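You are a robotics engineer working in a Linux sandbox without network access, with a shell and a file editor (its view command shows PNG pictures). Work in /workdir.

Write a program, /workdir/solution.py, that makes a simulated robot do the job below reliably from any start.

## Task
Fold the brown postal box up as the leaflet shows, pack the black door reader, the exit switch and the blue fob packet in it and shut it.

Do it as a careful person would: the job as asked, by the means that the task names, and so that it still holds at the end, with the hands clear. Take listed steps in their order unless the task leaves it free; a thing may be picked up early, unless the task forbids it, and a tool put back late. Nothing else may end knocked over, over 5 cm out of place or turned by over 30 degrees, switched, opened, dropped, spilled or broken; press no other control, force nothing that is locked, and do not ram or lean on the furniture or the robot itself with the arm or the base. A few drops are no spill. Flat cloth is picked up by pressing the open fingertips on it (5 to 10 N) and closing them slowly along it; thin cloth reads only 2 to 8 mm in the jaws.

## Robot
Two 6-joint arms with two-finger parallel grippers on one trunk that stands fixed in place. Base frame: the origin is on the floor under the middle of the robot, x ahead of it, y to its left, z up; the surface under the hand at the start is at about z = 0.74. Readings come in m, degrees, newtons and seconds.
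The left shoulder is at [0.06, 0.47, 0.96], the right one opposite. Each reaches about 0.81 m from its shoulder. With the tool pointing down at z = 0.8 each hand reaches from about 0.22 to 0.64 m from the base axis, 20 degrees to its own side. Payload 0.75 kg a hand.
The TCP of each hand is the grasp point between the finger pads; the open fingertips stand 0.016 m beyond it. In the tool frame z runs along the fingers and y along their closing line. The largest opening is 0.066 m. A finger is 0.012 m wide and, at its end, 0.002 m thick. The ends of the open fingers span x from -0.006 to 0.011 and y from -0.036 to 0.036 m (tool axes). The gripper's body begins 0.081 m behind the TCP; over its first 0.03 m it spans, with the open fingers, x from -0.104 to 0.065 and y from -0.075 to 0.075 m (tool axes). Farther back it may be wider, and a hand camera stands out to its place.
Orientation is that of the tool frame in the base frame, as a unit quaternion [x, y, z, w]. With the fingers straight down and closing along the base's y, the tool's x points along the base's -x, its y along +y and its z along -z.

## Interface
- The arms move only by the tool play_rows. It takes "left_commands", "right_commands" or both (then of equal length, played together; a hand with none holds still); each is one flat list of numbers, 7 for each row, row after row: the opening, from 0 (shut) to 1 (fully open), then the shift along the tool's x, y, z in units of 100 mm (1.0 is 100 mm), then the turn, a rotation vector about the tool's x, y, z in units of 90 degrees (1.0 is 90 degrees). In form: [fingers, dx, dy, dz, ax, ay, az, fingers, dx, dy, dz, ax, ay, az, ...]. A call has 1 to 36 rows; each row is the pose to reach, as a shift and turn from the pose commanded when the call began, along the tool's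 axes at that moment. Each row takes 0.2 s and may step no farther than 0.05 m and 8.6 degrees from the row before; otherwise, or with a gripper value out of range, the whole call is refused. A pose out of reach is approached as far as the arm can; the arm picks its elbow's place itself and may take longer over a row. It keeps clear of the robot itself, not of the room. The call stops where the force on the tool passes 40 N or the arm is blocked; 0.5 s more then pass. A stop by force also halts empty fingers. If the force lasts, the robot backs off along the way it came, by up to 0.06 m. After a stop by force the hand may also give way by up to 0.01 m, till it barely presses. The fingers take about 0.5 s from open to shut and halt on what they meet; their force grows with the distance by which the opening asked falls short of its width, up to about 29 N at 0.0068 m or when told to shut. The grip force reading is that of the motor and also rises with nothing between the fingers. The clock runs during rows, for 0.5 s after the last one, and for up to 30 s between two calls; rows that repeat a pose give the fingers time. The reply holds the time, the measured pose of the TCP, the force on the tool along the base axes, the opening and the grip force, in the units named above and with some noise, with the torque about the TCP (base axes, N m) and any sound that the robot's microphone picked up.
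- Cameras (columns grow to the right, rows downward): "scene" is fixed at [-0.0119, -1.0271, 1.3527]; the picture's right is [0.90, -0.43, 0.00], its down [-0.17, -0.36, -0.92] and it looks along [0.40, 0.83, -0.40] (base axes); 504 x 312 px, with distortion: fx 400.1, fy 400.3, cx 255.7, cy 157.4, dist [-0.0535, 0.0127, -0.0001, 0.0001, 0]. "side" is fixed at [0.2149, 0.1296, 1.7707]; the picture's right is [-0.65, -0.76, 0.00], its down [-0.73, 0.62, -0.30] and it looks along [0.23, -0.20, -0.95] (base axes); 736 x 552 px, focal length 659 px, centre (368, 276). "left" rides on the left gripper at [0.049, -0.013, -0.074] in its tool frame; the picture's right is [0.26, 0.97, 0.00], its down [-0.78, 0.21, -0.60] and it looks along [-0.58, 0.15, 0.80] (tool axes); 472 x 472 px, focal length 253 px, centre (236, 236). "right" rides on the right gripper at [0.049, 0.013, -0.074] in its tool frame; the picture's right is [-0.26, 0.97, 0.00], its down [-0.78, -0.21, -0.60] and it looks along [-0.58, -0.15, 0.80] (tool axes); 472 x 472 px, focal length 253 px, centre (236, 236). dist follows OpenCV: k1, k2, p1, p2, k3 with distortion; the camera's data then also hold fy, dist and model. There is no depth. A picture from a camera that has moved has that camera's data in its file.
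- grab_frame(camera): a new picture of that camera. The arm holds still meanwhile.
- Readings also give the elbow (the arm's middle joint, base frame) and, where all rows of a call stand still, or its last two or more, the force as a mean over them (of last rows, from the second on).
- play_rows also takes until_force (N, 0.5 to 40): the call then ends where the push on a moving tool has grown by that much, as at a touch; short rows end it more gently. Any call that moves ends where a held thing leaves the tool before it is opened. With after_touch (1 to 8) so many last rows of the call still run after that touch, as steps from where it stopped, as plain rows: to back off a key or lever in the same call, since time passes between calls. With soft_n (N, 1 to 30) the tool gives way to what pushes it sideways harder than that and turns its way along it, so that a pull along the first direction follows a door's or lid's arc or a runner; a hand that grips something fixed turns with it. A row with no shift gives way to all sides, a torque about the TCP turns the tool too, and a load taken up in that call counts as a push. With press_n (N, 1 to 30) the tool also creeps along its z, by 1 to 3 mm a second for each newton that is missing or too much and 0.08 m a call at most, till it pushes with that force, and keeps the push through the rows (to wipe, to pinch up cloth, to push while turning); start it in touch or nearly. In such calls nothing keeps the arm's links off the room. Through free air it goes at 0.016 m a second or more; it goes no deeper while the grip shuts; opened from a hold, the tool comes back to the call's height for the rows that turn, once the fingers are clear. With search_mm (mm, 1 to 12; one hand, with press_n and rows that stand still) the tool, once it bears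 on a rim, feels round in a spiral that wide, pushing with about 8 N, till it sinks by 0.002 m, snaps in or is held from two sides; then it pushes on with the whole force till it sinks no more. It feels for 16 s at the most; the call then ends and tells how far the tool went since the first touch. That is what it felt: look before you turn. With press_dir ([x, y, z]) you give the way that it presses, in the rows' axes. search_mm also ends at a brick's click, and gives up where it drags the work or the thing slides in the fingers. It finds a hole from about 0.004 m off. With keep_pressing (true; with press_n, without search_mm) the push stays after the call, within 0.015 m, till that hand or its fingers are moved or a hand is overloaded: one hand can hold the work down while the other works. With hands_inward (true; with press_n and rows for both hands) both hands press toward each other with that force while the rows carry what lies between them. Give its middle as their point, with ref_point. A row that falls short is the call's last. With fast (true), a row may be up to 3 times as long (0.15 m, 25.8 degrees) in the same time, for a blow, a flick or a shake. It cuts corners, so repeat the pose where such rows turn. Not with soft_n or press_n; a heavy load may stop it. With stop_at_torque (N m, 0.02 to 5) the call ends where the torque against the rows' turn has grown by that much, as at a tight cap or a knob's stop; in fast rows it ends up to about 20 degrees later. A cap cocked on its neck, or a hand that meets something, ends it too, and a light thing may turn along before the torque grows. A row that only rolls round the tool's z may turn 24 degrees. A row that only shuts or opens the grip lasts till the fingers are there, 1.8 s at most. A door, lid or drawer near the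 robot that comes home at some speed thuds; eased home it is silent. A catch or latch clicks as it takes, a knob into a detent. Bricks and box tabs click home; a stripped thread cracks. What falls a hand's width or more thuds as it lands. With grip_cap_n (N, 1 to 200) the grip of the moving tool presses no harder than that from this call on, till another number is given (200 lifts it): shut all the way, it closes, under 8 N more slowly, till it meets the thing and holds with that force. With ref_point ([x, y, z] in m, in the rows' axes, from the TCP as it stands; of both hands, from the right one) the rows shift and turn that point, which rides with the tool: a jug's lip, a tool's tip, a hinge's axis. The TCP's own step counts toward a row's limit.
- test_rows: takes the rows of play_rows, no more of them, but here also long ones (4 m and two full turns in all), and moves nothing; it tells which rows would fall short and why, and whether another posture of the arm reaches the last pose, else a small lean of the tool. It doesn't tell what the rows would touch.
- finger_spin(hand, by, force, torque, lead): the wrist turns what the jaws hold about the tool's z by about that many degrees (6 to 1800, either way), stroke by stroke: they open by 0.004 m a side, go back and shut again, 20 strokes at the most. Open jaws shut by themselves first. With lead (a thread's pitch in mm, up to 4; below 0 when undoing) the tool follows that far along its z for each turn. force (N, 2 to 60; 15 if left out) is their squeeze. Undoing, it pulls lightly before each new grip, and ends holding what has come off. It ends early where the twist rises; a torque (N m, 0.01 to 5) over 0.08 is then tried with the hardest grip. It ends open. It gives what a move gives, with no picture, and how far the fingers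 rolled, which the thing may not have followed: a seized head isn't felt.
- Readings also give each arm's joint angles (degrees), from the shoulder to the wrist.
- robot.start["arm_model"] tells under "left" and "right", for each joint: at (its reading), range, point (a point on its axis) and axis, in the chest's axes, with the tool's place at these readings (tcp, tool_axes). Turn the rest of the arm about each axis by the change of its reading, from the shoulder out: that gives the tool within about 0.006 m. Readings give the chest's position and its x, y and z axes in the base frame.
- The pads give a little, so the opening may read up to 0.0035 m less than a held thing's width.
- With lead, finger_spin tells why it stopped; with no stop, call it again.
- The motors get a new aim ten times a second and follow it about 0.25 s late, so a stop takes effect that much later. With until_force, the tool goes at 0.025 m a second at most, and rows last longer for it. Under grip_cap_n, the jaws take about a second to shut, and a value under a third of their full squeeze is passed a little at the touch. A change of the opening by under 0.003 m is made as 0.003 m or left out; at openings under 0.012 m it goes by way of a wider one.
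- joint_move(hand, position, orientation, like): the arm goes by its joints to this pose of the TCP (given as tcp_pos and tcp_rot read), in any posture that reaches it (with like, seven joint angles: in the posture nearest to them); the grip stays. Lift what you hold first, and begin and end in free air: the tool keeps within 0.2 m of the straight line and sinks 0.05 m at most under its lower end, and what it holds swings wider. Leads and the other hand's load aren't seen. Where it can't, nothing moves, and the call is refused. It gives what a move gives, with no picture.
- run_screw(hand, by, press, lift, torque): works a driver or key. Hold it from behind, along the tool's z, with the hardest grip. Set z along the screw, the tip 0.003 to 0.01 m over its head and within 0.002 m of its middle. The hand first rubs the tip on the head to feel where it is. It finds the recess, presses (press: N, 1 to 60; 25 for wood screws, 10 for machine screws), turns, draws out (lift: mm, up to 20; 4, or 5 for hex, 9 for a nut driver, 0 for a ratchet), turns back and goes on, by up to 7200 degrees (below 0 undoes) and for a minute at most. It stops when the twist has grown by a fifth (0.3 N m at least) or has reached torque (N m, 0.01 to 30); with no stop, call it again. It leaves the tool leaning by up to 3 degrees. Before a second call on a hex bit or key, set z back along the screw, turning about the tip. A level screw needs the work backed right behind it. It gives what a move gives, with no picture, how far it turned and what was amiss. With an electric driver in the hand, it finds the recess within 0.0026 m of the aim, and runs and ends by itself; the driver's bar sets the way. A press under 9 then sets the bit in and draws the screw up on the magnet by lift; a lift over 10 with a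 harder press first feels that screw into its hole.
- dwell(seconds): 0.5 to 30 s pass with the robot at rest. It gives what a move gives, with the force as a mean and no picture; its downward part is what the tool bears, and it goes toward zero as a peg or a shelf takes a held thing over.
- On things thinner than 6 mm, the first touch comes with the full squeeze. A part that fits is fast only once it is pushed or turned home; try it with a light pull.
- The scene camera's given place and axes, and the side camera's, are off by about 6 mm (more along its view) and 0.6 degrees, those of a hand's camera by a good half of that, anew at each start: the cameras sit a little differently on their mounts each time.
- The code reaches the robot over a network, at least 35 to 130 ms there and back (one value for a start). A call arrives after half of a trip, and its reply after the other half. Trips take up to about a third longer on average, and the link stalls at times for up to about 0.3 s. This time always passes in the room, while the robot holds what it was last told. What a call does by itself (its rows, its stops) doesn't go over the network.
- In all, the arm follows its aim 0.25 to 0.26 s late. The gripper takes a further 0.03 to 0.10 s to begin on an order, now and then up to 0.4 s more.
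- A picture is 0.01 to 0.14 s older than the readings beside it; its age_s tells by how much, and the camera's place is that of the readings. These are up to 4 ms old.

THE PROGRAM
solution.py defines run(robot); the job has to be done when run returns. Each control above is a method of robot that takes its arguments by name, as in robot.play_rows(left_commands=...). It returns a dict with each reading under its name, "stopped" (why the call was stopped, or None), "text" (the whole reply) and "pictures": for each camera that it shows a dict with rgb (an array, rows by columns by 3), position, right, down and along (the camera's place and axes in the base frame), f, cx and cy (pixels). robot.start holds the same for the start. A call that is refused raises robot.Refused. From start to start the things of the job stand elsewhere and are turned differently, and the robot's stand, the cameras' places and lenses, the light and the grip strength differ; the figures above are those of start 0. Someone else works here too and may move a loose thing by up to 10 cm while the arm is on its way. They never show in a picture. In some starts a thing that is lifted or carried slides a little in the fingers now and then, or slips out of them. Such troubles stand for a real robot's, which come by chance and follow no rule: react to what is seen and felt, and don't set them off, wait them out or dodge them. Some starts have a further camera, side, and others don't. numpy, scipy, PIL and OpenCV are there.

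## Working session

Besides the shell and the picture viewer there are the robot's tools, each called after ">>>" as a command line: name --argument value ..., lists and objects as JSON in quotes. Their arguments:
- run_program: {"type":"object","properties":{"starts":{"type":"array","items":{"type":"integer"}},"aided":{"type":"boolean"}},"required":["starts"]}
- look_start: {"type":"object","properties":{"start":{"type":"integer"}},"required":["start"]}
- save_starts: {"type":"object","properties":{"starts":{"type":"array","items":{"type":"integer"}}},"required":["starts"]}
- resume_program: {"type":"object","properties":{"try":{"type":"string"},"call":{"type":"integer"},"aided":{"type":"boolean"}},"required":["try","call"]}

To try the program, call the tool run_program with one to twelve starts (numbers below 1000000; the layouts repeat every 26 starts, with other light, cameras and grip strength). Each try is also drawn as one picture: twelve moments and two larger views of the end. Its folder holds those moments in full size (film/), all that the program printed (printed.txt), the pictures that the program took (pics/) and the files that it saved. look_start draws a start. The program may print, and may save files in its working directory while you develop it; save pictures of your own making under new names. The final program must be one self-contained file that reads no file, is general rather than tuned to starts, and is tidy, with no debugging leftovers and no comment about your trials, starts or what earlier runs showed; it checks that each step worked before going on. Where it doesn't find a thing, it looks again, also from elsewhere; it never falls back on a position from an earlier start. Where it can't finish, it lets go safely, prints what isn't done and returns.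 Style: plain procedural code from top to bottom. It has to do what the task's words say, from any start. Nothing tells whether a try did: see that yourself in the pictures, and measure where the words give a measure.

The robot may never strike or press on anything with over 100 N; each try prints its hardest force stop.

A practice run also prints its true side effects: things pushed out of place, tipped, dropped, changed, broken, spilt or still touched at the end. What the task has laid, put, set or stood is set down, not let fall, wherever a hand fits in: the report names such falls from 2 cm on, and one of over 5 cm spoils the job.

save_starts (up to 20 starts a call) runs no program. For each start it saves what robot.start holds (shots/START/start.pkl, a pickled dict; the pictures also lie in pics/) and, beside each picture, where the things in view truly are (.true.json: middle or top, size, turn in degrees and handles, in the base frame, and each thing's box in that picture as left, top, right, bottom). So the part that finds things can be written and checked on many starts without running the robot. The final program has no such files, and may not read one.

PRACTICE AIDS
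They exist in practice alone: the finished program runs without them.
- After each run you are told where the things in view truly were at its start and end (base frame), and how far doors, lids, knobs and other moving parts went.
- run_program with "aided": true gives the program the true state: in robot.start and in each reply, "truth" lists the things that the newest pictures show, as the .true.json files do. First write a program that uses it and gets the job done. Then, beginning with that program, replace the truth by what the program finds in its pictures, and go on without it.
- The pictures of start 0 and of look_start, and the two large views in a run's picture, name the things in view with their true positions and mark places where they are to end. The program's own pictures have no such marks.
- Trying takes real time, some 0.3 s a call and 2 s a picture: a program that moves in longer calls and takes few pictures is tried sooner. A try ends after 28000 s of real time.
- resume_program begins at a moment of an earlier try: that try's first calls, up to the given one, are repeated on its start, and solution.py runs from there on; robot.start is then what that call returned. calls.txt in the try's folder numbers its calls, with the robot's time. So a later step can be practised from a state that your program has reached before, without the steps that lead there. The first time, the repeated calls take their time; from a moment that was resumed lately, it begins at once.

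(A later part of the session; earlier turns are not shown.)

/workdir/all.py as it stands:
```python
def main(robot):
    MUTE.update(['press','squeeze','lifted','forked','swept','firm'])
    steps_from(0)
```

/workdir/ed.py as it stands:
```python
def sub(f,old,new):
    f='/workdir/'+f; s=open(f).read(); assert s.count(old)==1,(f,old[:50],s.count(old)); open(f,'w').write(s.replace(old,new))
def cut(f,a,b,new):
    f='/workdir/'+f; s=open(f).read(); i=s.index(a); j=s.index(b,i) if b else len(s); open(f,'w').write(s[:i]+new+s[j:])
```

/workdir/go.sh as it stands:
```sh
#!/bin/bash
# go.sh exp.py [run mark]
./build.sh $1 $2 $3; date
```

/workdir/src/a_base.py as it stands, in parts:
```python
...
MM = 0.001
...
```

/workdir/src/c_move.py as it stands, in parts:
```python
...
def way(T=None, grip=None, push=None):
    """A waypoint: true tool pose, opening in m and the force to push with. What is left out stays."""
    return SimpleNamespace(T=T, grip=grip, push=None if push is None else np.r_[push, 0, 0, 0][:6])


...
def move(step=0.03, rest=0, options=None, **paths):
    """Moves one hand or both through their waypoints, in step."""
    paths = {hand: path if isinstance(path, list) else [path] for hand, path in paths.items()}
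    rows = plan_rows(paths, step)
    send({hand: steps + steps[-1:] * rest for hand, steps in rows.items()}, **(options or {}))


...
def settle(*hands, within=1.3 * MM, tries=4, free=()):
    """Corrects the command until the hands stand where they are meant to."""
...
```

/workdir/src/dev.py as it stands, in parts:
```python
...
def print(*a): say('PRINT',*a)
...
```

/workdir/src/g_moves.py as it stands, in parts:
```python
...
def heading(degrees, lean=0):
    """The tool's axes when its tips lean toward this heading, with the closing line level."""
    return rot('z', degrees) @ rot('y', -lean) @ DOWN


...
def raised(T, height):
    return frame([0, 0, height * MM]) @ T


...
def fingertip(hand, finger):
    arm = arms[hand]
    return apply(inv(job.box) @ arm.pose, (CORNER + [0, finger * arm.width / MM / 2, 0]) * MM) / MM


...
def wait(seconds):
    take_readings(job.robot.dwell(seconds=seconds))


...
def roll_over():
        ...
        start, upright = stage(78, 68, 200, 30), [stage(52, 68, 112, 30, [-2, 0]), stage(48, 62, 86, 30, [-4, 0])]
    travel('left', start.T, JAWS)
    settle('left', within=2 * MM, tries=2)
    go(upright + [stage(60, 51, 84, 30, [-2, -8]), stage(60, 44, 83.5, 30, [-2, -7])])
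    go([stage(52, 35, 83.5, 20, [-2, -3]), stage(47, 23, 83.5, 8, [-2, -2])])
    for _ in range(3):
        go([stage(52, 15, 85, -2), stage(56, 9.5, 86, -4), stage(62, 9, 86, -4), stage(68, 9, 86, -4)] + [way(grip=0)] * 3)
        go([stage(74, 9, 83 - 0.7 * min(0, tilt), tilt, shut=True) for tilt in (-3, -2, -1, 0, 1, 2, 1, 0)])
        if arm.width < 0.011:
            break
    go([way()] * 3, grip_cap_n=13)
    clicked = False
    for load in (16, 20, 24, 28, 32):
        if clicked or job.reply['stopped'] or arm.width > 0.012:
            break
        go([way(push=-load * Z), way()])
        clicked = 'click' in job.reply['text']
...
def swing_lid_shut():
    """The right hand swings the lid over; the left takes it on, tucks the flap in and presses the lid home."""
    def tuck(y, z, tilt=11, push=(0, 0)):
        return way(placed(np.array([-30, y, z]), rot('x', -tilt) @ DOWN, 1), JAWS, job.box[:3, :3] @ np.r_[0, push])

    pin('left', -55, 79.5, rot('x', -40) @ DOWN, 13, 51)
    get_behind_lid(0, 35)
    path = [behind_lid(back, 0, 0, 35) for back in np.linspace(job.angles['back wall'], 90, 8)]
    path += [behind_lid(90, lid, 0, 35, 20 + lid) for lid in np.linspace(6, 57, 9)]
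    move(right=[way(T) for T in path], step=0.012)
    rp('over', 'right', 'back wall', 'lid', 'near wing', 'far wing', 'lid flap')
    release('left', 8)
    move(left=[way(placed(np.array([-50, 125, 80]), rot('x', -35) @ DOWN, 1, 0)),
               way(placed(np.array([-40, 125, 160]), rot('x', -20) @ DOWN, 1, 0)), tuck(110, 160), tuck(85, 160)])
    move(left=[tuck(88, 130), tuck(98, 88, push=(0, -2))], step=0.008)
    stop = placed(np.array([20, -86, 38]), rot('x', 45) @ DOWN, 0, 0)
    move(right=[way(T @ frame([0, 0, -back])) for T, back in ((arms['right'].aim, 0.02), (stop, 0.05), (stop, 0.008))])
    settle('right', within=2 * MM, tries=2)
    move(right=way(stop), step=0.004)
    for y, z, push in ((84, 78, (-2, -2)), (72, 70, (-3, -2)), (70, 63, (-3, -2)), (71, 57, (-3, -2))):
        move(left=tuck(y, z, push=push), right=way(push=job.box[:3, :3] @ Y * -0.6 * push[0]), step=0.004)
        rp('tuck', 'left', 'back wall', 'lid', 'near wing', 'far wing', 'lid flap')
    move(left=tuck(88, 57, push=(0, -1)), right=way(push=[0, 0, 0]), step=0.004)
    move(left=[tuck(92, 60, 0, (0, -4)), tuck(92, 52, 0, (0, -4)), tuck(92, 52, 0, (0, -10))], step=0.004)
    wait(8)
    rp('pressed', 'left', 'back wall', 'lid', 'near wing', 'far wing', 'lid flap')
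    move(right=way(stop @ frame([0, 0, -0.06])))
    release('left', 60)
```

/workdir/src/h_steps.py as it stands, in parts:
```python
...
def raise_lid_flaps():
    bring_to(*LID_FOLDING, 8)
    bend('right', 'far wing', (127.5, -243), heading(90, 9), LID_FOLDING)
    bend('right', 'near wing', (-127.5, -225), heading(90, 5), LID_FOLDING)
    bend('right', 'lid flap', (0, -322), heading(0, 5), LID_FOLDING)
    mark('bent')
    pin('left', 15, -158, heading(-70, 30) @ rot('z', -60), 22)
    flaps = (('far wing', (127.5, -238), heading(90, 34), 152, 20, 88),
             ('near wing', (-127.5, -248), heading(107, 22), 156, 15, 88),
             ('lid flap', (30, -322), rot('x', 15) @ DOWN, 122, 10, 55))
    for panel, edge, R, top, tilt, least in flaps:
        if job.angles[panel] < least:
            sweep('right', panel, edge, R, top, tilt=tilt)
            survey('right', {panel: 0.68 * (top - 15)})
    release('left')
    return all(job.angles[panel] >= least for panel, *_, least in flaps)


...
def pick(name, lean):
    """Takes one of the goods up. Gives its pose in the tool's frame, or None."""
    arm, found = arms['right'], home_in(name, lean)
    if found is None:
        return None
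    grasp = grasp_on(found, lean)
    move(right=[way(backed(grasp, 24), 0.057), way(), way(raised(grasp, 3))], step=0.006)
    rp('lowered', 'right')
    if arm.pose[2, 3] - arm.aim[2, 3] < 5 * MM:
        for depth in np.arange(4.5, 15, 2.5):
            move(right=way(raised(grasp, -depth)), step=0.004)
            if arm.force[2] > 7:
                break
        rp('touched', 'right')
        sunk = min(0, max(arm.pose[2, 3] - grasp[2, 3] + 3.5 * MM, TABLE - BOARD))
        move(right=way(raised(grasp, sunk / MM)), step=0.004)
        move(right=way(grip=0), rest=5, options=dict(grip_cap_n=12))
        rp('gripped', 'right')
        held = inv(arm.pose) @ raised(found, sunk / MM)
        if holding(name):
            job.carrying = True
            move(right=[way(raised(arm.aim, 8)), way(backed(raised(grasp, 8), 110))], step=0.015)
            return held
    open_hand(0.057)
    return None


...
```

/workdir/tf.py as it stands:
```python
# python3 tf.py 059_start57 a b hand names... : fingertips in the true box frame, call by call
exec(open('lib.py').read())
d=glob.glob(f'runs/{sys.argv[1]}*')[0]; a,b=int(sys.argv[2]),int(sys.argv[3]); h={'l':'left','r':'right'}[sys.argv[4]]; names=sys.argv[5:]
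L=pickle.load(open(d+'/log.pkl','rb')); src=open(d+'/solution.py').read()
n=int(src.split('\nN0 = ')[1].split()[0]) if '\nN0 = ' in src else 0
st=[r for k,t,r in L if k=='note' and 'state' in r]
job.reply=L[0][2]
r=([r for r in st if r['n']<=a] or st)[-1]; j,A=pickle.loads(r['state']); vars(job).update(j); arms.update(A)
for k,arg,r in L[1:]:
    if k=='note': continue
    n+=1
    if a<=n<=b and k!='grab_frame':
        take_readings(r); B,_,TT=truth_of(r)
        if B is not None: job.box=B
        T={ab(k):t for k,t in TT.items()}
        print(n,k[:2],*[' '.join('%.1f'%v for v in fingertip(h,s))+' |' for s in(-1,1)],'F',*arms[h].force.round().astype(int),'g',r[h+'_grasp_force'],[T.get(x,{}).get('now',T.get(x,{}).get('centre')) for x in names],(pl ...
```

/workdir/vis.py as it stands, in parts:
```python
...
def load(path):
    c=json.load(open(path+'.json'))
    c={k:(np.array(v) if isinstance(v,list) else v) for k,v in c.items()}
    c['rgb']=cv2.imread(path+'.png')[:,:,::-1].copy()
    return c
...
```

```bash
cd /workdir && for s in 132 146 154; do grep -E 'over|tuck|pressed' runs/064_start$s/out.txt | grep -v AGAIN | cut -c1-130; done; python3 tf.py 064_start132 519 526 l lid 'back wall' 'lid flap' | cut -c1-150; echo; for d in runs/064_*; do grep -B3 'heard click' $d/out.txt | head -1 | awk '{print $1,$4,$5,$8,$9}'; done
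```

```text
[509]    over 37.6 -17.7 102.4 | 37.6 -17.7 102.4 | F 0 1 4 g 24.8 [None, 50.7, 90.2, 96.2, 74.4] 0 -2 1  
[517]    tuck -36.2 18.1 85.6 | -35.5 82.9 73.2 | F -2 4 2 g 0.0 [90.5, 70.3, 90.2, None, 75.1] 0 -1 1  
[518]    tuck -35.8 6.8 78.1 | -35.2 71.6 65.8 | F -3 5 2 g 0.0 [89.1, 73.8, 90.2, None, 95.4] 0 -1 1  
[519]    tuck -35.1 5.6 70.7 | -34.5 70.5 58.6 | F -3 6 3 g 0.1 [88.8, 78.3, 90.2, None, 97.9] 0 -1 1  
[520]    tuck -35.3 4.2 66.1 | -34.9 69.0 53.6 | F -1 2 3 g 0.1 [88.7, 81.1, 90.2, None, 102.2] 0 -1 1  
[523]    pressed -36.5 27.0 46.1 | -35.9 92.6 46.8 | F -2 4 17 g 0.1 [87.5, 95.0, 90.2, None, 84.7] 0 5 1  
[514]    over 39.0 -16.7 105.7 | 39.0 -16.7 105.7 | F 1 0 3 g 15.6 [None, 49.8, 90.8, 97.7, 73.6] -1 -2 1  
[522]    tuck -33.3 18.8 88.6 | -32.8 83.7 76.3 | F -2 3 1 g 0.1 [90.4, 69.2, 90.8, 97.7, 73.6] -1 -1 1  
[523]    tuck -33.1 6.0 81.2 | -32.7 70.9 69.0 | F -1 4 2 g 0.1 [90.5, 70.7, 90.8, None, 97.1] -1 -1 1  
[524]    tuck -32.9 4.8 75.6 | -32.6 69.7 63.4 | F -3 6 3 g 0.0 [90.2, 74.1, 90.8, None, 99.5] -1 -1 1  
[525]    tuck -32.8 3.5 71.3 | -32.6 68.3 58.3 | F -1 2 4 g 0.1 [90.3, 76.5, 90.8, None, 103.4] -1 -1 1  
[528]    pressed -32.1 30.2 48.9 | -32.2 96.2 50.1 | F -2 4 18 g 0.1 [90.4, 91.3, 90.8, None, 89.0] 2 11 1  
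[484]    over 35.7 -18.7 100.7 | 35.7 -18.7 100.7 | F 0 -1 3 g 19.6 [None, 50.8, 91.2, 98.8, 73.7] 0 0 1  
[492]    tuck -34.3 15.7 86.5 | -33.9 80.3 74.3 | F -2 3 2 g 0.5 [90.3, 69.0, 91.2, None, 80.0] 0 0 1  
[493]    tuck -34.3 3.1 78.0 | -33.8 68.0 65.7 | F -1 4 2 g 0.8 [90.3, 71.5, 91.2, None, 104.0] 0 1 1  
[494]    tuck -34.0 1.6 73.7 | -33.5 66.5 61.3 | F -2 6 4 g 1.4 [90.3, 73.9, 91.2, None, 108.0] 0 1 1  
[495]    tuck -33.8 0.8 68.9 | -33.4 65.5 55.9 | F 0 2 3 g 0.9 [90.2, 76.6, 91.2, None, 111.0] 0 1 1  
[498]    pressed -34.3 24.5 45.5 | -34.2 90.1 45.6 | F -2 1 13 g 0.1 [87.6, 94.9, 91.2, None, 84.9] 0 3 1  
519 pl -34.9 5.9 70.7 | -33.6 70.8 58.6 | F -3 6 3 g 0.1 [None, None, None] [378.  66.   1.] 
520 pl -35.0 4.6 66.1 | -33.8 69.4 53.6 | F -1 2 3 g 0.1 [None, None, None] [378.  66.   1.] 
521 pl -34.0 16.2 66.3 | -34.6 80.9 53.7 | F 2 -4 0 g 0.0 [None, None, None] [378.  71.  -0.] 
522 pl -36.9 21.7 46.2 | -36.8 87.3 46.8 | F -3 3 17 g 0.1 [None, None, None] [378.  72.  -0.] 
523 dw -36.8 21.7 46.1 | -36.6 87.3 46.8 | F -2 4 17 g 0.1 [None, None, None] [378.  72.  -0.] 
524 pl -36.8 21.7 46.1 | -36.6 87.3 46.8 | F -2 4 17 g 0.1 [None, None, None] [378.  72.  -0.] 
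525 pl -36.4 20.9 105.3 | -36.1 86.9 105.8 | F 0 0 -3 g 0.1 [None, None, None] [378.  72.  -0.] 
526 pl -36.1 5.8 106.2 | -35.8 71.8 106.7 | F 1 0 -1 g 0.1 [None, None, None] [378.  87.   0.] 

[217] 47.5 22.3 83.2 17.4
[245] 63.2 13.9 83.9 15.3
[216] 74.5 11.6 83.1 12.3
[260] 75.2 11.8 84.0 12.5
[244] 74.2 11.3 82.8 11.9
[255] 68.6 16.1 83.3 17.0
[235] 73.0 2.3 81.8 2.3
[226] 64.2 13.8 83.8 15.1
```

```bash
cd /workdir && cat > tx.py <<'EOF'
# python3 tx.py RUN_startS a b : the unusual parts of the replies' text
import pickle,sys,glob,re
d=glob.glob(f'runs/{sys.argv[1]}*')[0]; a,b=int(sys.argv[2]),int(sys.argv[3]); n=0
for k,arg,r in pickle.load(open(d+'/log.pkl','rb'))[1:]:
    if k=='note': continue
    n+=1
    if a<=n<=b and k!='grab_frame':
        t=[l for l in r['text'].split('\n') if not re.match(r'(left|right|chest|clock|truth|picture)',l)]
        print(n,k[:4],r['right_tcp_pos'],[round(v) for v in r['right_joint angles']],' '.join(t)[:230])
EOF
python3 tx.py 064_start154 453 463; python3 tx.py 064_start144 473 480; for d in runs/064_*; do grep -E '  (touched|gripped)' $d/out.txt | awk '{printf "%s ", $5}'; echo; done
```

```text
454 play [0.2539, -0.4399, 0.7728] [-12, 9, 0, 154, 48, 28, -147] 
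455 play [0.2536, -0.44, 0.7714] [-12, 10, 0, 154, 49, 28, -148] 
456 play [0.2533, -0.4396, 0.7691] [-12, 10, 0, 154, 49, 28, -148] 
457 play [0.2545, -0.4393, 0.7669] [-12, 11, 0, 154, 50, 27, -149] 
458 play [0.2543, -0.4392, 0.7646] [-12, 12, 0, 154, 51, 27, -150] 
459 play [0.2545, -0.4391, 0.763] [-12, 12, 0, 154, 52, 27, -152] 
460 play [0.2549, -0.4385, 0.7764] [-12, 8, 0, 154, 47, 29, -146] 
461 play [0.2543, -0.4382, 0.7778] [-12, 8, 0, 154, 47, 29, -146] 
462 play [0.2544, -0.4837, 0.8854] [-24, -16, 0, 146, 23, 59, -127] 
463 play [0.2531, -0.4857, 0.961] [-25, -26, 0, 137, 20, 76, -120] 
473 play [0.3895, -0.3826, 0.8005] [16, 10, 0, 140, -19, 6, 30] 
474 play [0.3922, -0.3873, 0.8033] [16, 10, 0, 140, -25, 6, 35] 
476 play [0.4068, -0.383, 0.7726] [15, 18, 0, 137, -39, 2, 48] 
477 play [0.4081, -0.383, 0.7699] [15, 19, 0, 136, -43, 2, 51] 
478 play [0.4102, -0.3831, 0.7744] [15, 18, 0, 136, -45, 2, 54] 
479 play [0.4108, -0.3835, 0.7752] [15, 18, 0, 136, -48, 2, 57] 
480 play [0.3684, -0.3973, 0.8846] [15, -9, 0, 141, -8, 24, 16] 
8.0 8.5 8.0 10.4 8.1 12.7 
7.8 14.1 8.3 13.7 8.3 14.7 
9.6 11.7 9.4 14.0 9.1 13.7 
9.6 12.2 11.1 16.7 9.3 14.1 
9.0 14.4 8.7 12.4 9.5 14.3 10.2 12.7 
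8.9 11.1 8.8 11.9 8.4 13.6 
8.2 10.5 7.9 12.2 8.3 13.7 
6.4 10.6 6.2 9.9 7.6 22.1 
```

```bash
cd /workdir && python3 - <<'EOF'
import pickle,re
L=pickle.load(open('runs/064_start154/log.pkl','rb'))
print(L[0][2]['arm_model']['right']['range'])
for run in('064_start154','064_start144'):
  n=0
  for k,arg,r in pickle.load(open(f'runs/{run}/log.pkl','rb'))[1:]:
    if k=='note': continue
    n+=1
    if 'out of reach' in r.get('text',''):
        i=r['text'].index('out of reach'); print(n,r['text'][max(0,i-20):i+150].replace('\n',' | '),[round(v) for v in r['right_joint angles']])
EOF
```

```text
[[-175.0, 175.0], [-104.0, 70.0], [0.0, 0.0], [2.0, 178.0], [-175.0, 175.0], [-105.0, 126.0], [-175.0, 175.0]]
455  1.2459] | right hand out of reach, approached as far as the arm can: row 1 (row 1: the arm would meet the robot's body; short by 0.003 m and 0.0 degrees) | right joints allo [-12, 10, 0, 154, 49, 28, -148]
477 , 1.225] | right hand out of reach, approached as far as the arm can: row 2 (row 2: the arm can't take that pose from this posture; short by 0.004 m and 0.0 degrees) | right  [15, 19, 0, 136, -43, 2, 51]
```

```bash
cd /workdir && python3 - <<'EOF'
from ed import *
sub('src/h_steps.py', """        move(right=way(raised(grasp, sunk / MM)), step=0.004)
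""", """        move(right=way(raised(grasp, sunk / MM)), step=0.004)
        settle('right', within=3 * MM, tries=2)
""")
sub('src/h_steps.py', "heading(90, 34), 152, 20, 88)", "heading(90, 34), 148, 20, 86)")
sub('src/g_moves.py', "if arm.width < 0.011:", "if arm.width < 0.0098:")
sub('src/g_moves.py', """    move(left=[tuck(92, 60, 0, (0, -4)), tuck(92, 52, 0, (0, -4)), tuck(92, 52, 0, (0, -10))], step=0.004)
    wait(8)
""", """    move(left=[tuck(92, 60, 0, (0, -2)), tuck(92, 53, 0, (0, -2))], step=0.004)
    for load in range(4, 17, 2):
        if fingertip('left', -1)[2] < 51:
            break
        move(left=way(push=-load * Z))
    wait(8)
""")
EOF
./go.sh all.py; cat > en.sh <<'EOF'
#!/bin/bash
# en.sh RUN : final angles of each try, from the log
python3 - $1 <<'PY'
import pickle,sys,glob
for d in sorted(glob.glob(f'/workdir/runs/{sys.argv[1]}_*')):
    A={}
    for k,a,r in pickle.load(open(d+'/log.pkl','rb')):
        if k!='note':
            for t in r.get('truth',[]):
                if 'now' in t: A[''.join(w[0] for w in t['name'].split()[3:])]=t['now']
    print(d[-12:],*[f'{k}={v:.0f}' for k,v in sorted(A.items()) if abs(v-90)>1.4])
PY
EOF
chmod +x en.sh
```

```text
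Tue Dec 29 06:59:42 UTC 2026
```

>>> run_program --starts '[136,137,139,141,142,143,147,148,150,152,153,155]' --aided true

```text
start 136: the program ran to its end; ended at 1010 s after 504 calls; force stops 0; side effects: none; picture: runs/065_start136/film.png
truly, at the start (base frame, m): brown postal box middle [0.45, 0.1, 0.741], turned -180.0 degrees; black door reader middle [0.522, -0.362, 0.757], turned -91.0 degrees; brown postal box inside top [0.45, 0.098, 0.743], turned -180.0 degrees; exit switch middle [0.437, -0.36, 0.757], turned -91.0 degrees; blue fob packet middle [0.354, -0.359, 0.756], turned -91.0 degrees; order board middle [0.432, -0.36, 0.744], turned -91.0 degrees; brown postal box right side middle [0.334, 0.1, 0.741], turned to 0.0 degrees (shut 90.0, open 0.0); brown postal box right back ear middle [0.335, -0.006, 0.741], turned to 0.0 degrees (shut 90.0, open 0.0); brown postal box back wall middle [0.45, -0.006, 0.741], turned to -0.0 degrees (shut 90.0, open 0.0); brown postal box lid flap middle [0.45, -0.203, 0.741], turned to 0.0 degrees (shut 90.0, open 0.0); brown postal box right front ear middle [0.334, 0.207, 0.741], turned to -0.0 degrees (shut 90.0, open 0.0); brown postal box right lid wing middle [0.345, -0.11, 0.741], turned to 0.0 degrees (shut 90.0, open 0.0); brown postal box front wall middle [0.45, 0.205, 0.741], turned to -0.0 degrees (shut 90.0, open 0.0); brown postal box lid middle [0.45, -0.107, 0.741], turned to 0.0 degrees (shut 90.0, open 0.0); brown postal box wall top middle [0.45, 0.233, 0.741], turned to -0.0 degrees (shut 90.0, open 0.0); brown postal box left side middle [0.566, 0.1, 0.741], turned to 0.0 degrees (shut 90.0, open 0.0)
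truly, at the end (base frame, m): brown postal box middle [0.373, 0.055, 0.741], turned 179.0 degrees; black door reader middle [0.374, 0.011, 0.752], turned 179.0 degrees; brown postal box inside top [0.373, 0.053, 0.743], turned 179.0 degrees; exit switch middle [0.405, 0.08, 0.752], turned -91.0 degrees; blue fob packet middle [0.346, 0.074, 0.751], turned -92.0 degrees; order board middle [0.432, -0.36, 0.744], turned -91.0 degrees; brown postal box wall top middle [0.375, 0.133, 0.789], turned to 91.3 degrees (shut 90.0, open 0.0); brown postal box front wall middle [0.375, 0.136, 0.766], turned to 89.4 degrees (shut 90.0, open 0.0); brown postal box lid flap middle [0.375, 0.125, 0.772], turned to 87.7 degrees (shut 90.0, open 0.0); brown postal box inner wall middle [0.375, 0.129, 0.766], turned to 87.8 degrees (shut 90.0, open 0.0); brown postal box left front ear middle [0.437, 0.132, 0.766], turned to 89.6 degrees (shut 90.0, open 0.0); brown postal box lid middle [0.373, 0.047, 0.791], turned to 91.8 degrees (shut 90.0, open 0.0); brown postal box right lid wing middle [0.287, 0.052, 0.772], turned to 90.4 degrees (shut 90.0, open 0.0); brown postal box right side middle [0.282, 0.056, 0.766], turned to 90.0 degrees (shut 90.0, open 0.0); brown postal box back wall middle [0.372, -0.028, 0.766], turned to 87.3 degrees (shut 90.0, open 0.0); brown postal box right back ear middle [0.308, -0.023, 0.765], turned to 89.4 degrees (shut 90.0, open 0.0)
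truly, parts that move: brown postal box right side turns from 90 (shut) to 0 (open) degrees: 0 at the start, 0 to 157.9 on the way, 90 at the end; brown postal box right back ear turns from 90 (shut) to 0 (open) degrees: 0 at the start, -69.4 to 151.8 on the way, 89.4 at the end; brown postal box back wall turns from 90 (shut) to 0 (open) degrees: -0 at the start, -0.7 to 90.5 on the way, 87.3 at the end; brown postal box lid flap turns from 90 (shut) to 0 (open) degrees: 0 at the start, 0 to 129.1 on the way, 87.7 at the end; brown postal box right front ear turns from 90 (shut) to 0 (open) degrees: -0 at the start, -69.5 to 153.3 on the way, 89.6 at the end; brown postal box right lid wing turns from 90 (shut) to 0 (open) degrees: 0 at the start, 0 to 158.5 on the way, 90.4 at the end; brown postal box front wall turns from 90 (shut) to 0 (open) degrees: -0 at the start, -0.5 to 90.6 on the way, 89.4 at the end; brown postal box lid turns from 90 (shut) to 0 (open) degrees: 0 at the start, -0.7 to 91.9 on the way, 91.8 at the end

start 137: the program ran to its end; ended at 737 s after 327 calls; force stops 0; side effects: none; picture: runs/065_start137/film.png
truly, at the start (base frame, m): brown postal box middle [0.35, 0.1, 0.741], turned -180.0 degrees; black door reader middle [0.453, -0.353, 0.757], turned -92.0 degrees; brown postal box inside top [0.35, 0.098, 0.743], turned -180.0 degrees; exit switch middle [0.368, -0.351, 0.757], turned -92.0 degrees; blue fob packet middle [0.285, -0.348, 0.756], turned -92.0 degrees; order board middle [0.363, -0.351, 0.744], turned -92.0 degrees; brown postal box lid flap middle [0.35, -0.203, 0.741], turned to 0.0 degrees (shut 90.0, open 0.0); brown postal box right back ear middle [0.235, -0.006, 0.741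], turned to 0.0 degrees (shut 90.0, open 0.0); brown postal box back wall middle [0.35, -0.006, 0.741], turned to -0.0 degrees (shut 90.0, open 0.0); brown postal box right side middle [0.234, 0.1, 0.741], turned to 0.0 degrees (shut 90.0, open 0.0); brown postal box right lid wing middle [0.245, -0.11, 0.741], turned to 0.0 degrees (shut 90.0, open 0.0); brown postal box lid middle [0.35, -0.107, 0.741], turned to 0.0 degrees (shut 90.0, open 0.0); brown postal box left back ear middle [0.465, -0.006, 0.741], turned to 0.0 degrees (shut 90.0, open 0.0); brown postal box right front ear middle [0.234, 0.207, 0.741], turned to -0.0 degrees (shut 90.0, open 0.0); brown postal box front wall middle [0.35, 0.205, 0.741], turned to -0.0 degrees (shut 90.0, open 0.0); brown postal box left side middle [0.466, 0.1, 0.741], turned to 0.0 degrees (shut 90.0, open 0.0)
truly, at the end (base frame, m): brown postal box middle [0.401, 0.204, 0.742], turned 177.0 degrees; black door reader middle [0.453, -0.353, 0.757], turned -92.0 degrees; brown postal box inside top [0.401, 0.203, 0.743], turned 177.0 degrees; exit switch middle [0.368, -0.351, 0.757], turned -92.0 degrees; blue fob packet middle [0.285, -0.348, 0.756], turned -92.0 degrees; brown postal box inner wall middle [0.406, 0.294, 0.796], turned to 69.6 degrees (shut 90.0, open 0.0); brown postal box wall top middle [0.407, 0.315, 0.783], turned to 34.2 degrees (shut 90.0, open 0.0); brown postal box right front ear middle [0.343, 0.286, 0.766], turned to 88.9 degrees (shut 90.0, open 0.0); brown postal box front wall middle [0.406, 0.301, 0.761], turned to 52.2 degrees (shut 90.0, open 0.0); order board middle [0.363, -0.351, 0.744], turned -92.0 degrees; brown postal box right side middle [0.31, 0.209, 0.766], turned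 to 89.6 degrees (shut 90.0, open 0.0); brown postal box left front ear middle [0.467, 0.28, 0.766], turned to 89.0 degrees (shut 90.0, open 0.0); brown postal box left side middle [0.493, 0.2, 0.766], turned to 89.6 degrees (shut 90.0, open 0.0); brown postal box right back ear middle [0.333, 0.129, 0.766], turned to 89.7 degrees (shut 90.0, open 0.0); brown postal box left back ear middle [0.462, 0.123, 0.766], turned to 90.2 degrees (shut 90.0, open 0.0); brown postal box lid flap middle [0.387, -0.098, 0.742], turned to 0.1 degrees (shut 90.0, open 0.0)
truly, parts that move: brown postal box lid flap turns from 90 (shut) to 0 (open) degrees: 0 at the start, 0 to 0.1 on the way, 0.1 at the end; brown postal box right back ear turns from 90 (shut) to 0 (open) degrees: 0 at the start, -69.1 to 153.1 on the way, 89.7 at the end; brown postal box back wall turns from 90 (shut) to 0 (open) degrees: -0 at the start, -0.9 to 0.1 on the way, -0 at the end; brown postal box right side turns from 90 (shut) to 0 (open) degrees: 0 at the start, 0 to 157.9 on the way, 89.6 at the end; brown postal box right lid wing turns from 90 (shut) to 0 (open) degrees: 0 at the start, 0 to 0.1 on the way, 0.1 at the end; brown postal box lid turns from 90 (shut) to 0 (open) degrees: 0 at the start, -0.1 to 1 on the way, -0 at the end; brown postal box left back ear turns from 90 (shut) to 0 (open) degrees: 0 at the start, -73.6 to 154.1 on the way, 90.2 at the end; brown postal box right front ear turns from 90 (shut) to 0 (open) degrees: -0 at the start, -69.1 to 152 on the way, 88.9 at the end

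start 139: the program ran to its end; ended at 1037 s after 499 calls; force stops 0; side effects: none; picture: runs/065_start139/film.png
truly, at the start (base frame, m): brown postal box middle [0.4, 0.15, 0.741], turned -180.0 degrees; black door reader middle [0.469, -0.346, 0.757], turned -106.0 degrees; brown postal box inside top [0.4, 0.148, 0.743], turned -180.0 degrees; exit switch middle [0.387, -0.323, 0.757], turned -106.0 degrees; blue fob packet middle [0.307, -0.301, 0.756], turned -106.0 degrees; order board middle [0.382, -0.322, 0.744], turned -106.0 degrees; brown postal box lid flap middle [0.4, -0.153, 0.741], turned to 0.0 degrees (shut 90.0, open 0.0); brown postal box right side middle [0.284, 0.15, 0.741], turned to 0.0 degrees (shut 90.0, open 0.0); brown postal box right back ear middle [0.285, 0.044, 0.741], turned to 0.0 degrees (shut 90.0, open 0.0); brown postal box back wall middle [0.4, 0.044, 0.741], turned to -0.0 degrees (shut 90.0, open 0.0); brown postal box right lid wing middle [0.295, -0.06, 0.741], turned to 0.0 degrees (shut 90.0, open 0.0); brown postal box front wall middle [0.4, 0.255, 0.741], turned to -0.0 degrees (shut 90.0, open 0.0); brown postal box right front ear middle [0.284, 0.257, 0.741], turned to -0.0 degrees (shut 90.0, open 0.0); brown postal box lid middle [0.4, -0.057, 0.741], turned to 0.0 degrees (shut 90.0, open 0.0); brown postal box left side middle [0.516, 0.15, 0.741], turned to 0.0 degrees (shut 90.0, open 0.0); brown postal box left back ear middle [0.515, 0.044, 0.741], turned to 0.0 degrees (shut 90.0, open 0.0)
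truly, at the end (base frame, m): brown postal box middle [0.373, 0.061, 0.741], turned 178.0 degrees; black door reader middle [0.369, 0.016, 0.752], turned -180.0 degrees; brown postal box inside top [0.373, 0.059, 0.743], turned 178.0 degrees; exit switch middle [0.404, 0.078, 0.752], turned -93.0 degrees; blue fob packet middle [0.341, 0.076, 0.751], turned -92.0 degrees; order board middle [0.382, -0.322, 0.744], turned -106.0 degrees; brown postal box wall top middle [0.375, 0.139, 0.789], turned to 91.3 degrees (shut 90.0, open 0.0); brown postal box right front ear middle [0.313, 0.141, 0.765], turned to 89.6 degrees (shut 90.0, open 0.0); brown postal box front wall middle [0.375, 0.143, 0.766], turned to 89.4 degrees (shut 90.0, open 0.0); brown postal box lid flap middle [0.375, 0.131, 0.772], turned to 87.5 degrees (shut 90.0, open 0.0); brown postal box inner wall middle [0.375, 0.136, 0.766], turned to 87.9 degrees (shut 90.0, open 0.0); brown postal box left front ear middle [0.437, 0.137, 0.765], turned to 89.6 degrees (shut 90.0, open 0.0); brown postal box lid middle [0.373, 0.054, 0.79], turned to 92.0 degrees (shut 90.0, open 0.0); brown postal box right lid wing middle [0.286, 0.06, 0.772], turned to 90.6 degrees (shut 90.0, open 0.0); brown postal box right side middle [0.281, 0.064, 0.766], turned to 90.1 degrees (shut 90.0, open 0.0); brown postal box back wall middle [0.37, -0.022, 0.766], turned to 87.3 degrees (shut 90.0, open 0.0)
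truly, parts that move: brown postal box lid flap turns from 90 (shut) to 0 (open) degrees: 0 at the start, 0 to 129.8 on the way, 87.5 at the end; brown postal box right side turns from 90 (shut) to 0 (open) degrees: 0 at the start, 0 to 158.4 on the way, 90.1 at the end; brown postal box right back ear turns from 90 (shut) to 0 (open) degrees: 0 at the start, -70.8 to 152.2 on the way, 89.5 at the end; brown postal box back wall turns from 90 (shut) to 0 (open) degrees: -0 at the start, -0.2 to 90.5 on the way, 87.3 at the end; brown postal box right lid wing turns from 90 (shut) to 0 (open) degrees: 0 at the start, 0 to 160.9 on the way, 90.6 at the end; brown postal box front wall turns from 90 (shut) to 0 (open) degrees: -0 at the start, -0.7 to 90.5 on the way, 89.4 at the end; brown postal box right front ear turns from 90 (shut) to 0 (open) degrees: -0 at the start, -70.8 to 152.2 on the way, 89.6 at the end; brown postal box lid turns from 90 (shut) to 0 (open) degrees: 0 at the start, -0.8 to 92.1 on the way, 92 at the end

start 141: the program ran to its end; ended at 1568 s after 732 calls; force stops 0; side effects: none; picture: runs/065_start141/film.png
truly, at the start (base frame, m): brown postal box middle [0.395, 0.096, 0.741], turned 180.0 degrees; black door reader middle [0.488, -0.347, 0.757], turned -89.0 degrees; brown postal box inside top [0.395, 0.094, 0.743], turned 180.0 degrees; exit switch middle [0.403, -0.348, 0.757], turned -89.0 degrees; blue fob packet middle [0.32, -0.349, 0.756], turned -89.0 degrees; order board middle [0.398, -0.348, 0.744], turned -89.0 degrees; brown postal box lid flap middle [0.394, -0.207, 0.741], turned to 0.0 degrees (shut 90.0, open 0.0); brown postal box right side middle [0.28, 0.096, 0.741], turned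 to 0.0 degrees (shut 90.0, open 0.0); brown postal box right back ear middle [0.279, -0.009, 0.741], turned to 0.0 degrees (shut 90.0, open 0.0); brown postal box lid middle [0.394, -0.111, 0.741], turned to 0.0 degrees (shut 90.0, open 0.0); brown postal box back wall middle [0.395, -0.01, 0.741], turned to -0.0 degrees (shut 90.0, open 0.0); brown postal box right lid wing middle [0.289, -0.113, 0.741], turned to 0.0 degrees (shut 90.0, open 0.0); brown postal box left lid wing middle [0.5, -0.114, 0.741], turned to 0.0 degrees (shut 90.0, open 0.0); brown postal box right front ear middle [0.281, 0.204, 0.741], turned to -0.0 degrees (shut 90.0, open 0.0); brown postal box front wall middle [0.396, 0.201, 0.741], turned to -0.0 degrees (shut 90.0, open 0.0); brown postal box wall top middle [0.396, 0.229, 0.741], turned to -0.0 degrees (shut 90.0, open 0.0)
truly, at the end (base frame, m): brown postal box middle [0.38, 0.054, 0.741], turned 179.0 degrees; black door reader middle [0.381, 0.009, 0.752], turned 179.0 degrees; exit switch middle [0.413, 0.076, 0.752], turned -91.0 degrees; blue fob packet middle [0.354, 0.071, 0.751], turned -91.0 degrees; order board middle [0.399, -0.348, 0.744], turned -89.0 degrees; brown postal box wall top middle [0.381, 0.133, 0.79], turned to 90.2 degrees (shut 90.0, open 0.0); brown postal box front wall middle [0.381, 0.136, 0.766], turned to 89.4 degrees (shut 90.0, open 0.0); brown postal box lid flap middle [0.381, 0.124, 0.773], turned to 87.8 degrees (shut 90.0, open 0.0); brown postal box inner wall middle [0.381, 0.129, 0.766], turned to 89.0 degrees (shut 90.0, open 0.0); brown postal box left front ear middle [0.443, 0.132, 0.765], turned to 89.6 degrees (shut 90.0, open 0.0); brown postal box lid middle [0.38, 0.047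, 0.791], turned to 91.6 degrees (shut 90.0, open 0.0); brown postal box right lid wing middle [0.293, 0.051, 0.772], turned to 90.7 degrees (shut 90.0, open 0.0); brown postal box right side middle [0.288, 0.055, 0.766], turned to 90.0 degrees (shut 90.0, open 0.0); brown postal box back wall middle [0.379, -0.029, 0.766], turned to 87.3 degrees (shut 90.0, open 0.0); brown postal box right back ear middle [0.315, -0.023, 0.765], turned to 90.0 degrees (shut 90.0, open 0.0); brown postal box left back ear middle [0.443, -0.025, 0.765], turned to 89.4 degrees (shut 90.0, open 0.0)
truly, parts that move: brown postal box lid flap turns from 90 (shut) to 0 (open) degrees: 0 at the start, 0 to 129.7 on the way, 87.8 at the end; brown postal box right side turns from 90 (shut) to 0 (open) degrees: 0 at the start, 0 to 159 on the way, 90 at the end; brown postal box right back ear turns from 90 (shut) to 0 (open) degrees: 0 at the start, -73 to 153.1 on the way, 90 at the end; brown postal box lid turns from 90 (shut) to 0 (open) degrees: 0 at the start, -0.8 to 91.7 on the way, 91.6 at the end; brown postal box back wall turns from 90 (shut) to 0 (open) degrees: -0 at the start, -0.5 to 90.5 on the way, 87.3 at the end; brown postal box right lid wing turns from 90 (shut) to 0 (open) degrees: 0 at the start, 0 to 162.3 on the way, 90.7 at the end; brown postal box left lid wing turns from 90 (shut) to 0 (open) degrees: 0 at the start, 0 to 171.8 on the way, 100 at the end; brown postal box right front ear turns from 90 (shut) to 0 (open) degrees: -0 at the start, -73 to 153.6 on the way, 89.6 at the end

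start 142: the program ran to its end; ended at 1208 s after 576 calls; force stops 0; side effects: none; picture: runs/065_start142/film.png
truly, at the start (base frame, m): brown postal box middle [0.5, 0.2, 0.741], turned -180.0 degrees; black door reader middle [0.564, -0.238, 0.757], turned -72.0 degrees; brown postal box inside top [0.5, 0.198, 0.743], turned -180.0 degrees; exit switch middle [0.483, -0.263, 0.757], turned -72.0 degrees; blue fob packet middle [0.403, -0.288, 0.756], turned -72.0 degrees; brown postal box right side middle [0.384, 0.2, 0.741], turned to 0.0 degrees (shut 90.0, open 0.0); brown postal box right back ear middle [0.385, 0.094, 0.741], turned to 0.0 degrees (shut 90.0, open 0.0); brown postal box right front ear middle [0.384, 0.307, 0.741], turned to -0.0 degrees (shut 90.0, open 0.0); brown postal box back wall middle [0.5, 0.094, 0.741], turned to -0.0 degrees (shut 90.0, open 0.0); brown postal box front wall middle [0.5, 0.305, 0.741], turned to -0.0 degrees (shut 90.0, open 0.0); brown postal box right lid wing middle [0.395, -0.01, 0.741], turned to 0.0 degrees (shut 90.0, open 0.0); brown postal box wall top middle [0.5, 0.333, 0.741], turned to -0.0 degrees (shut 90.0, open 0.0); brown postal box inner wall middle [0.5, 0.36, 0.741], turned to 0.0 degrees (shut 90.0, open 0.0); brown postal box lid middle [0.5, -0.007, 0.741], turned to 0.0 degrees (shut 90.0, open 0.0); brown postal box left side middle [0.616, 0.2, 0.741], turned to 0.0 degrees (shut 90.0, open 0.0); brown postal box left back ear middle [0.615, 0.094, 0.741], turned to 0.0 degrees (shut 90.0, open 0.0)
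truly, at the end (base frame, m): brown postal box middle [0.381, 0.064, 0.741], turned 177.0 degrees; black door reader middle [0.378, 0.019, 0.752], turned 177.0 degrees; brown postal box inside top [0.381, 0.063, 0.743], turned 177.0 degrees; exit switch middle [0.414, 0.083, 0.752], turned -92.0 degrees; blue fob packet middle [0.352, 0.081, 0.751], turned -93.0 degrees; order board middle [0.478, -0.265, 0.744], turned -72.0 degrees; brown postal box wall top middle [0.384, 0.143, 0.79], turned to 85.5 degrees (shut 90.0, open 0.0); brown postal box right front ear middle [0.322, 0.146, 0.765], turned to 89.6 degrees (shut 90.0, open 0.0); brown postal box lid flap middle [0.384, 0.135, 0.779], turned to 89.2 degrees (shut 90.0, open 0.0); brown postal box front wall middle [0.384, 0.146, 0.766], turned to 89.4 degrees (shut 90.0, open 0.0); brown postal box inner wall middle [0.384, 0.139, 0.766], turned to 93.6 degrees (shut 90.0, open 0.0); brown postal box left front ear middle [0.446, 0.14, 0.765], turned to 89.6 degrees (shut 90.0, open 0.0); brown postal box lid middle [0.38, 0.057, 0.794], turned to 89.6 degrees (shut 90.0, open 0.0); brown postal box right lid wing middle [0.294, 0.065, 0.776], turned to 90.5 degrees (shut 90.0, open 0.0); brown postal box right side middle [0.289, 0.069, 0.766], turned to 90.3 degrees (shut 90.0, open 0.0); brown postal box back wall middle [0.377, -0.018, 0.766], turned to 87.1 degrees (shut 90.0, open 0.0)
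truly, parts that move: brown postal box right side turns from 90 (shut) to 0 (open) degrees: 0 at the start, 0 to 158.2 on the way, 90.3 at the end; brown postal box right back ear turns from 90 (shut) to 0 (open) degrees: 0 at the start, -70.1 to 153.9 on the way, 89.4 at the end; brown postal box right front ear turns from 90 (shut) to 0 (open) degrees: -0 at the start, -70.1 to 152.9 on the way, 89.6 at the end; brown postal box back wall turns from 90 (shut) to 0 (open) degrees: -0 at the start, -0.2 to 90.5 on the way, 87.1 at the end; brown postal box front wall turns from 90 (shut) to 0 (open) degrees: -0 at the start, -0.3 to 90.6 on the way, 89.4 at the end; brown postal box right lid wing turns from 90 (shut) to 0 (open) degrees: 0 at the start, 0 to 160.5 on the way, 90.5 at the end; brown postal box wall top turns from 90 (shut) to 0 (open) degrees: -0 at the start, -0 to 94.9 on the way, 85.5 at the end; brown postal box inner wall turns from 90 (shut) to 0 (open) degrees: 0 at the start, 0 to 108.1 on the way, 93.6 at the end

start 143: the program ran to its end; ended at 1009 s after 495 calls; force stops 0; side effects: none; picture: runs/065_start143/film.png
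truly, at the start (base frame, m): brown postal box middle [0.4, 0.1, 0.741], turned -180.0 degrees; black door reader middle [0.46, -0.322, 0.757], turned -82.0 degrees; brown postal box inside top [0.4, 0.098, 0.743], turned -180.0 degrees; exit switch middle [0.376, -0.333, 0.757], turned -82.0 degrees; blue fob packet middle [0.294, -0.344, 0.756], turned -82.0 degrees; brown postal box right side middle [0.284, 0.1, 0.741], turned to 0.0 degrees (shut 90.0, open 0.0); order board middle [0.371, -0.334, 0.744], turned -82.0 degrees; brown postal box back wall middle [0.4, -0.006, 0.741], turned to -0.0 degrees (shut 90.0, open 0.0); brown postal box right back ear middle [0.285, -0.006, 0.741], turned to 0.0 degrees (shut 90.0, open 0.0); brown postal box lid flap middle [0.4, -0.203, 0.741], turned to 0.0 degrees (shut 90.0, open 0.0); brown postal box front wall middle [0.4, 0.205, 0.741], turned to -0.0 degrees (shut 90.0, open 0.0); brown postal box right front ear middle [0.284, 0.207, 0.741], turned to -0.0 degrees (shut 90.0, open 0.0); brown postal box wall top middle [0.4, 0.233, 0.741], turned to -0.0 degrees (shut 90.0, open 0.0); brown postal box left side middle [0.516, 0.1, 0.741], turned to 0.0 degrees (shut 90.0, open 0.0); brown postal box left back ear middle [0.515, -0.006, 0.741], turned to 0.0 degrees (shut 90.0, open 0.0); brown postal box lid middle [0.4, -0.107, 0.741], turned to 0.0 degrees (shut 90.0, open 0.0)
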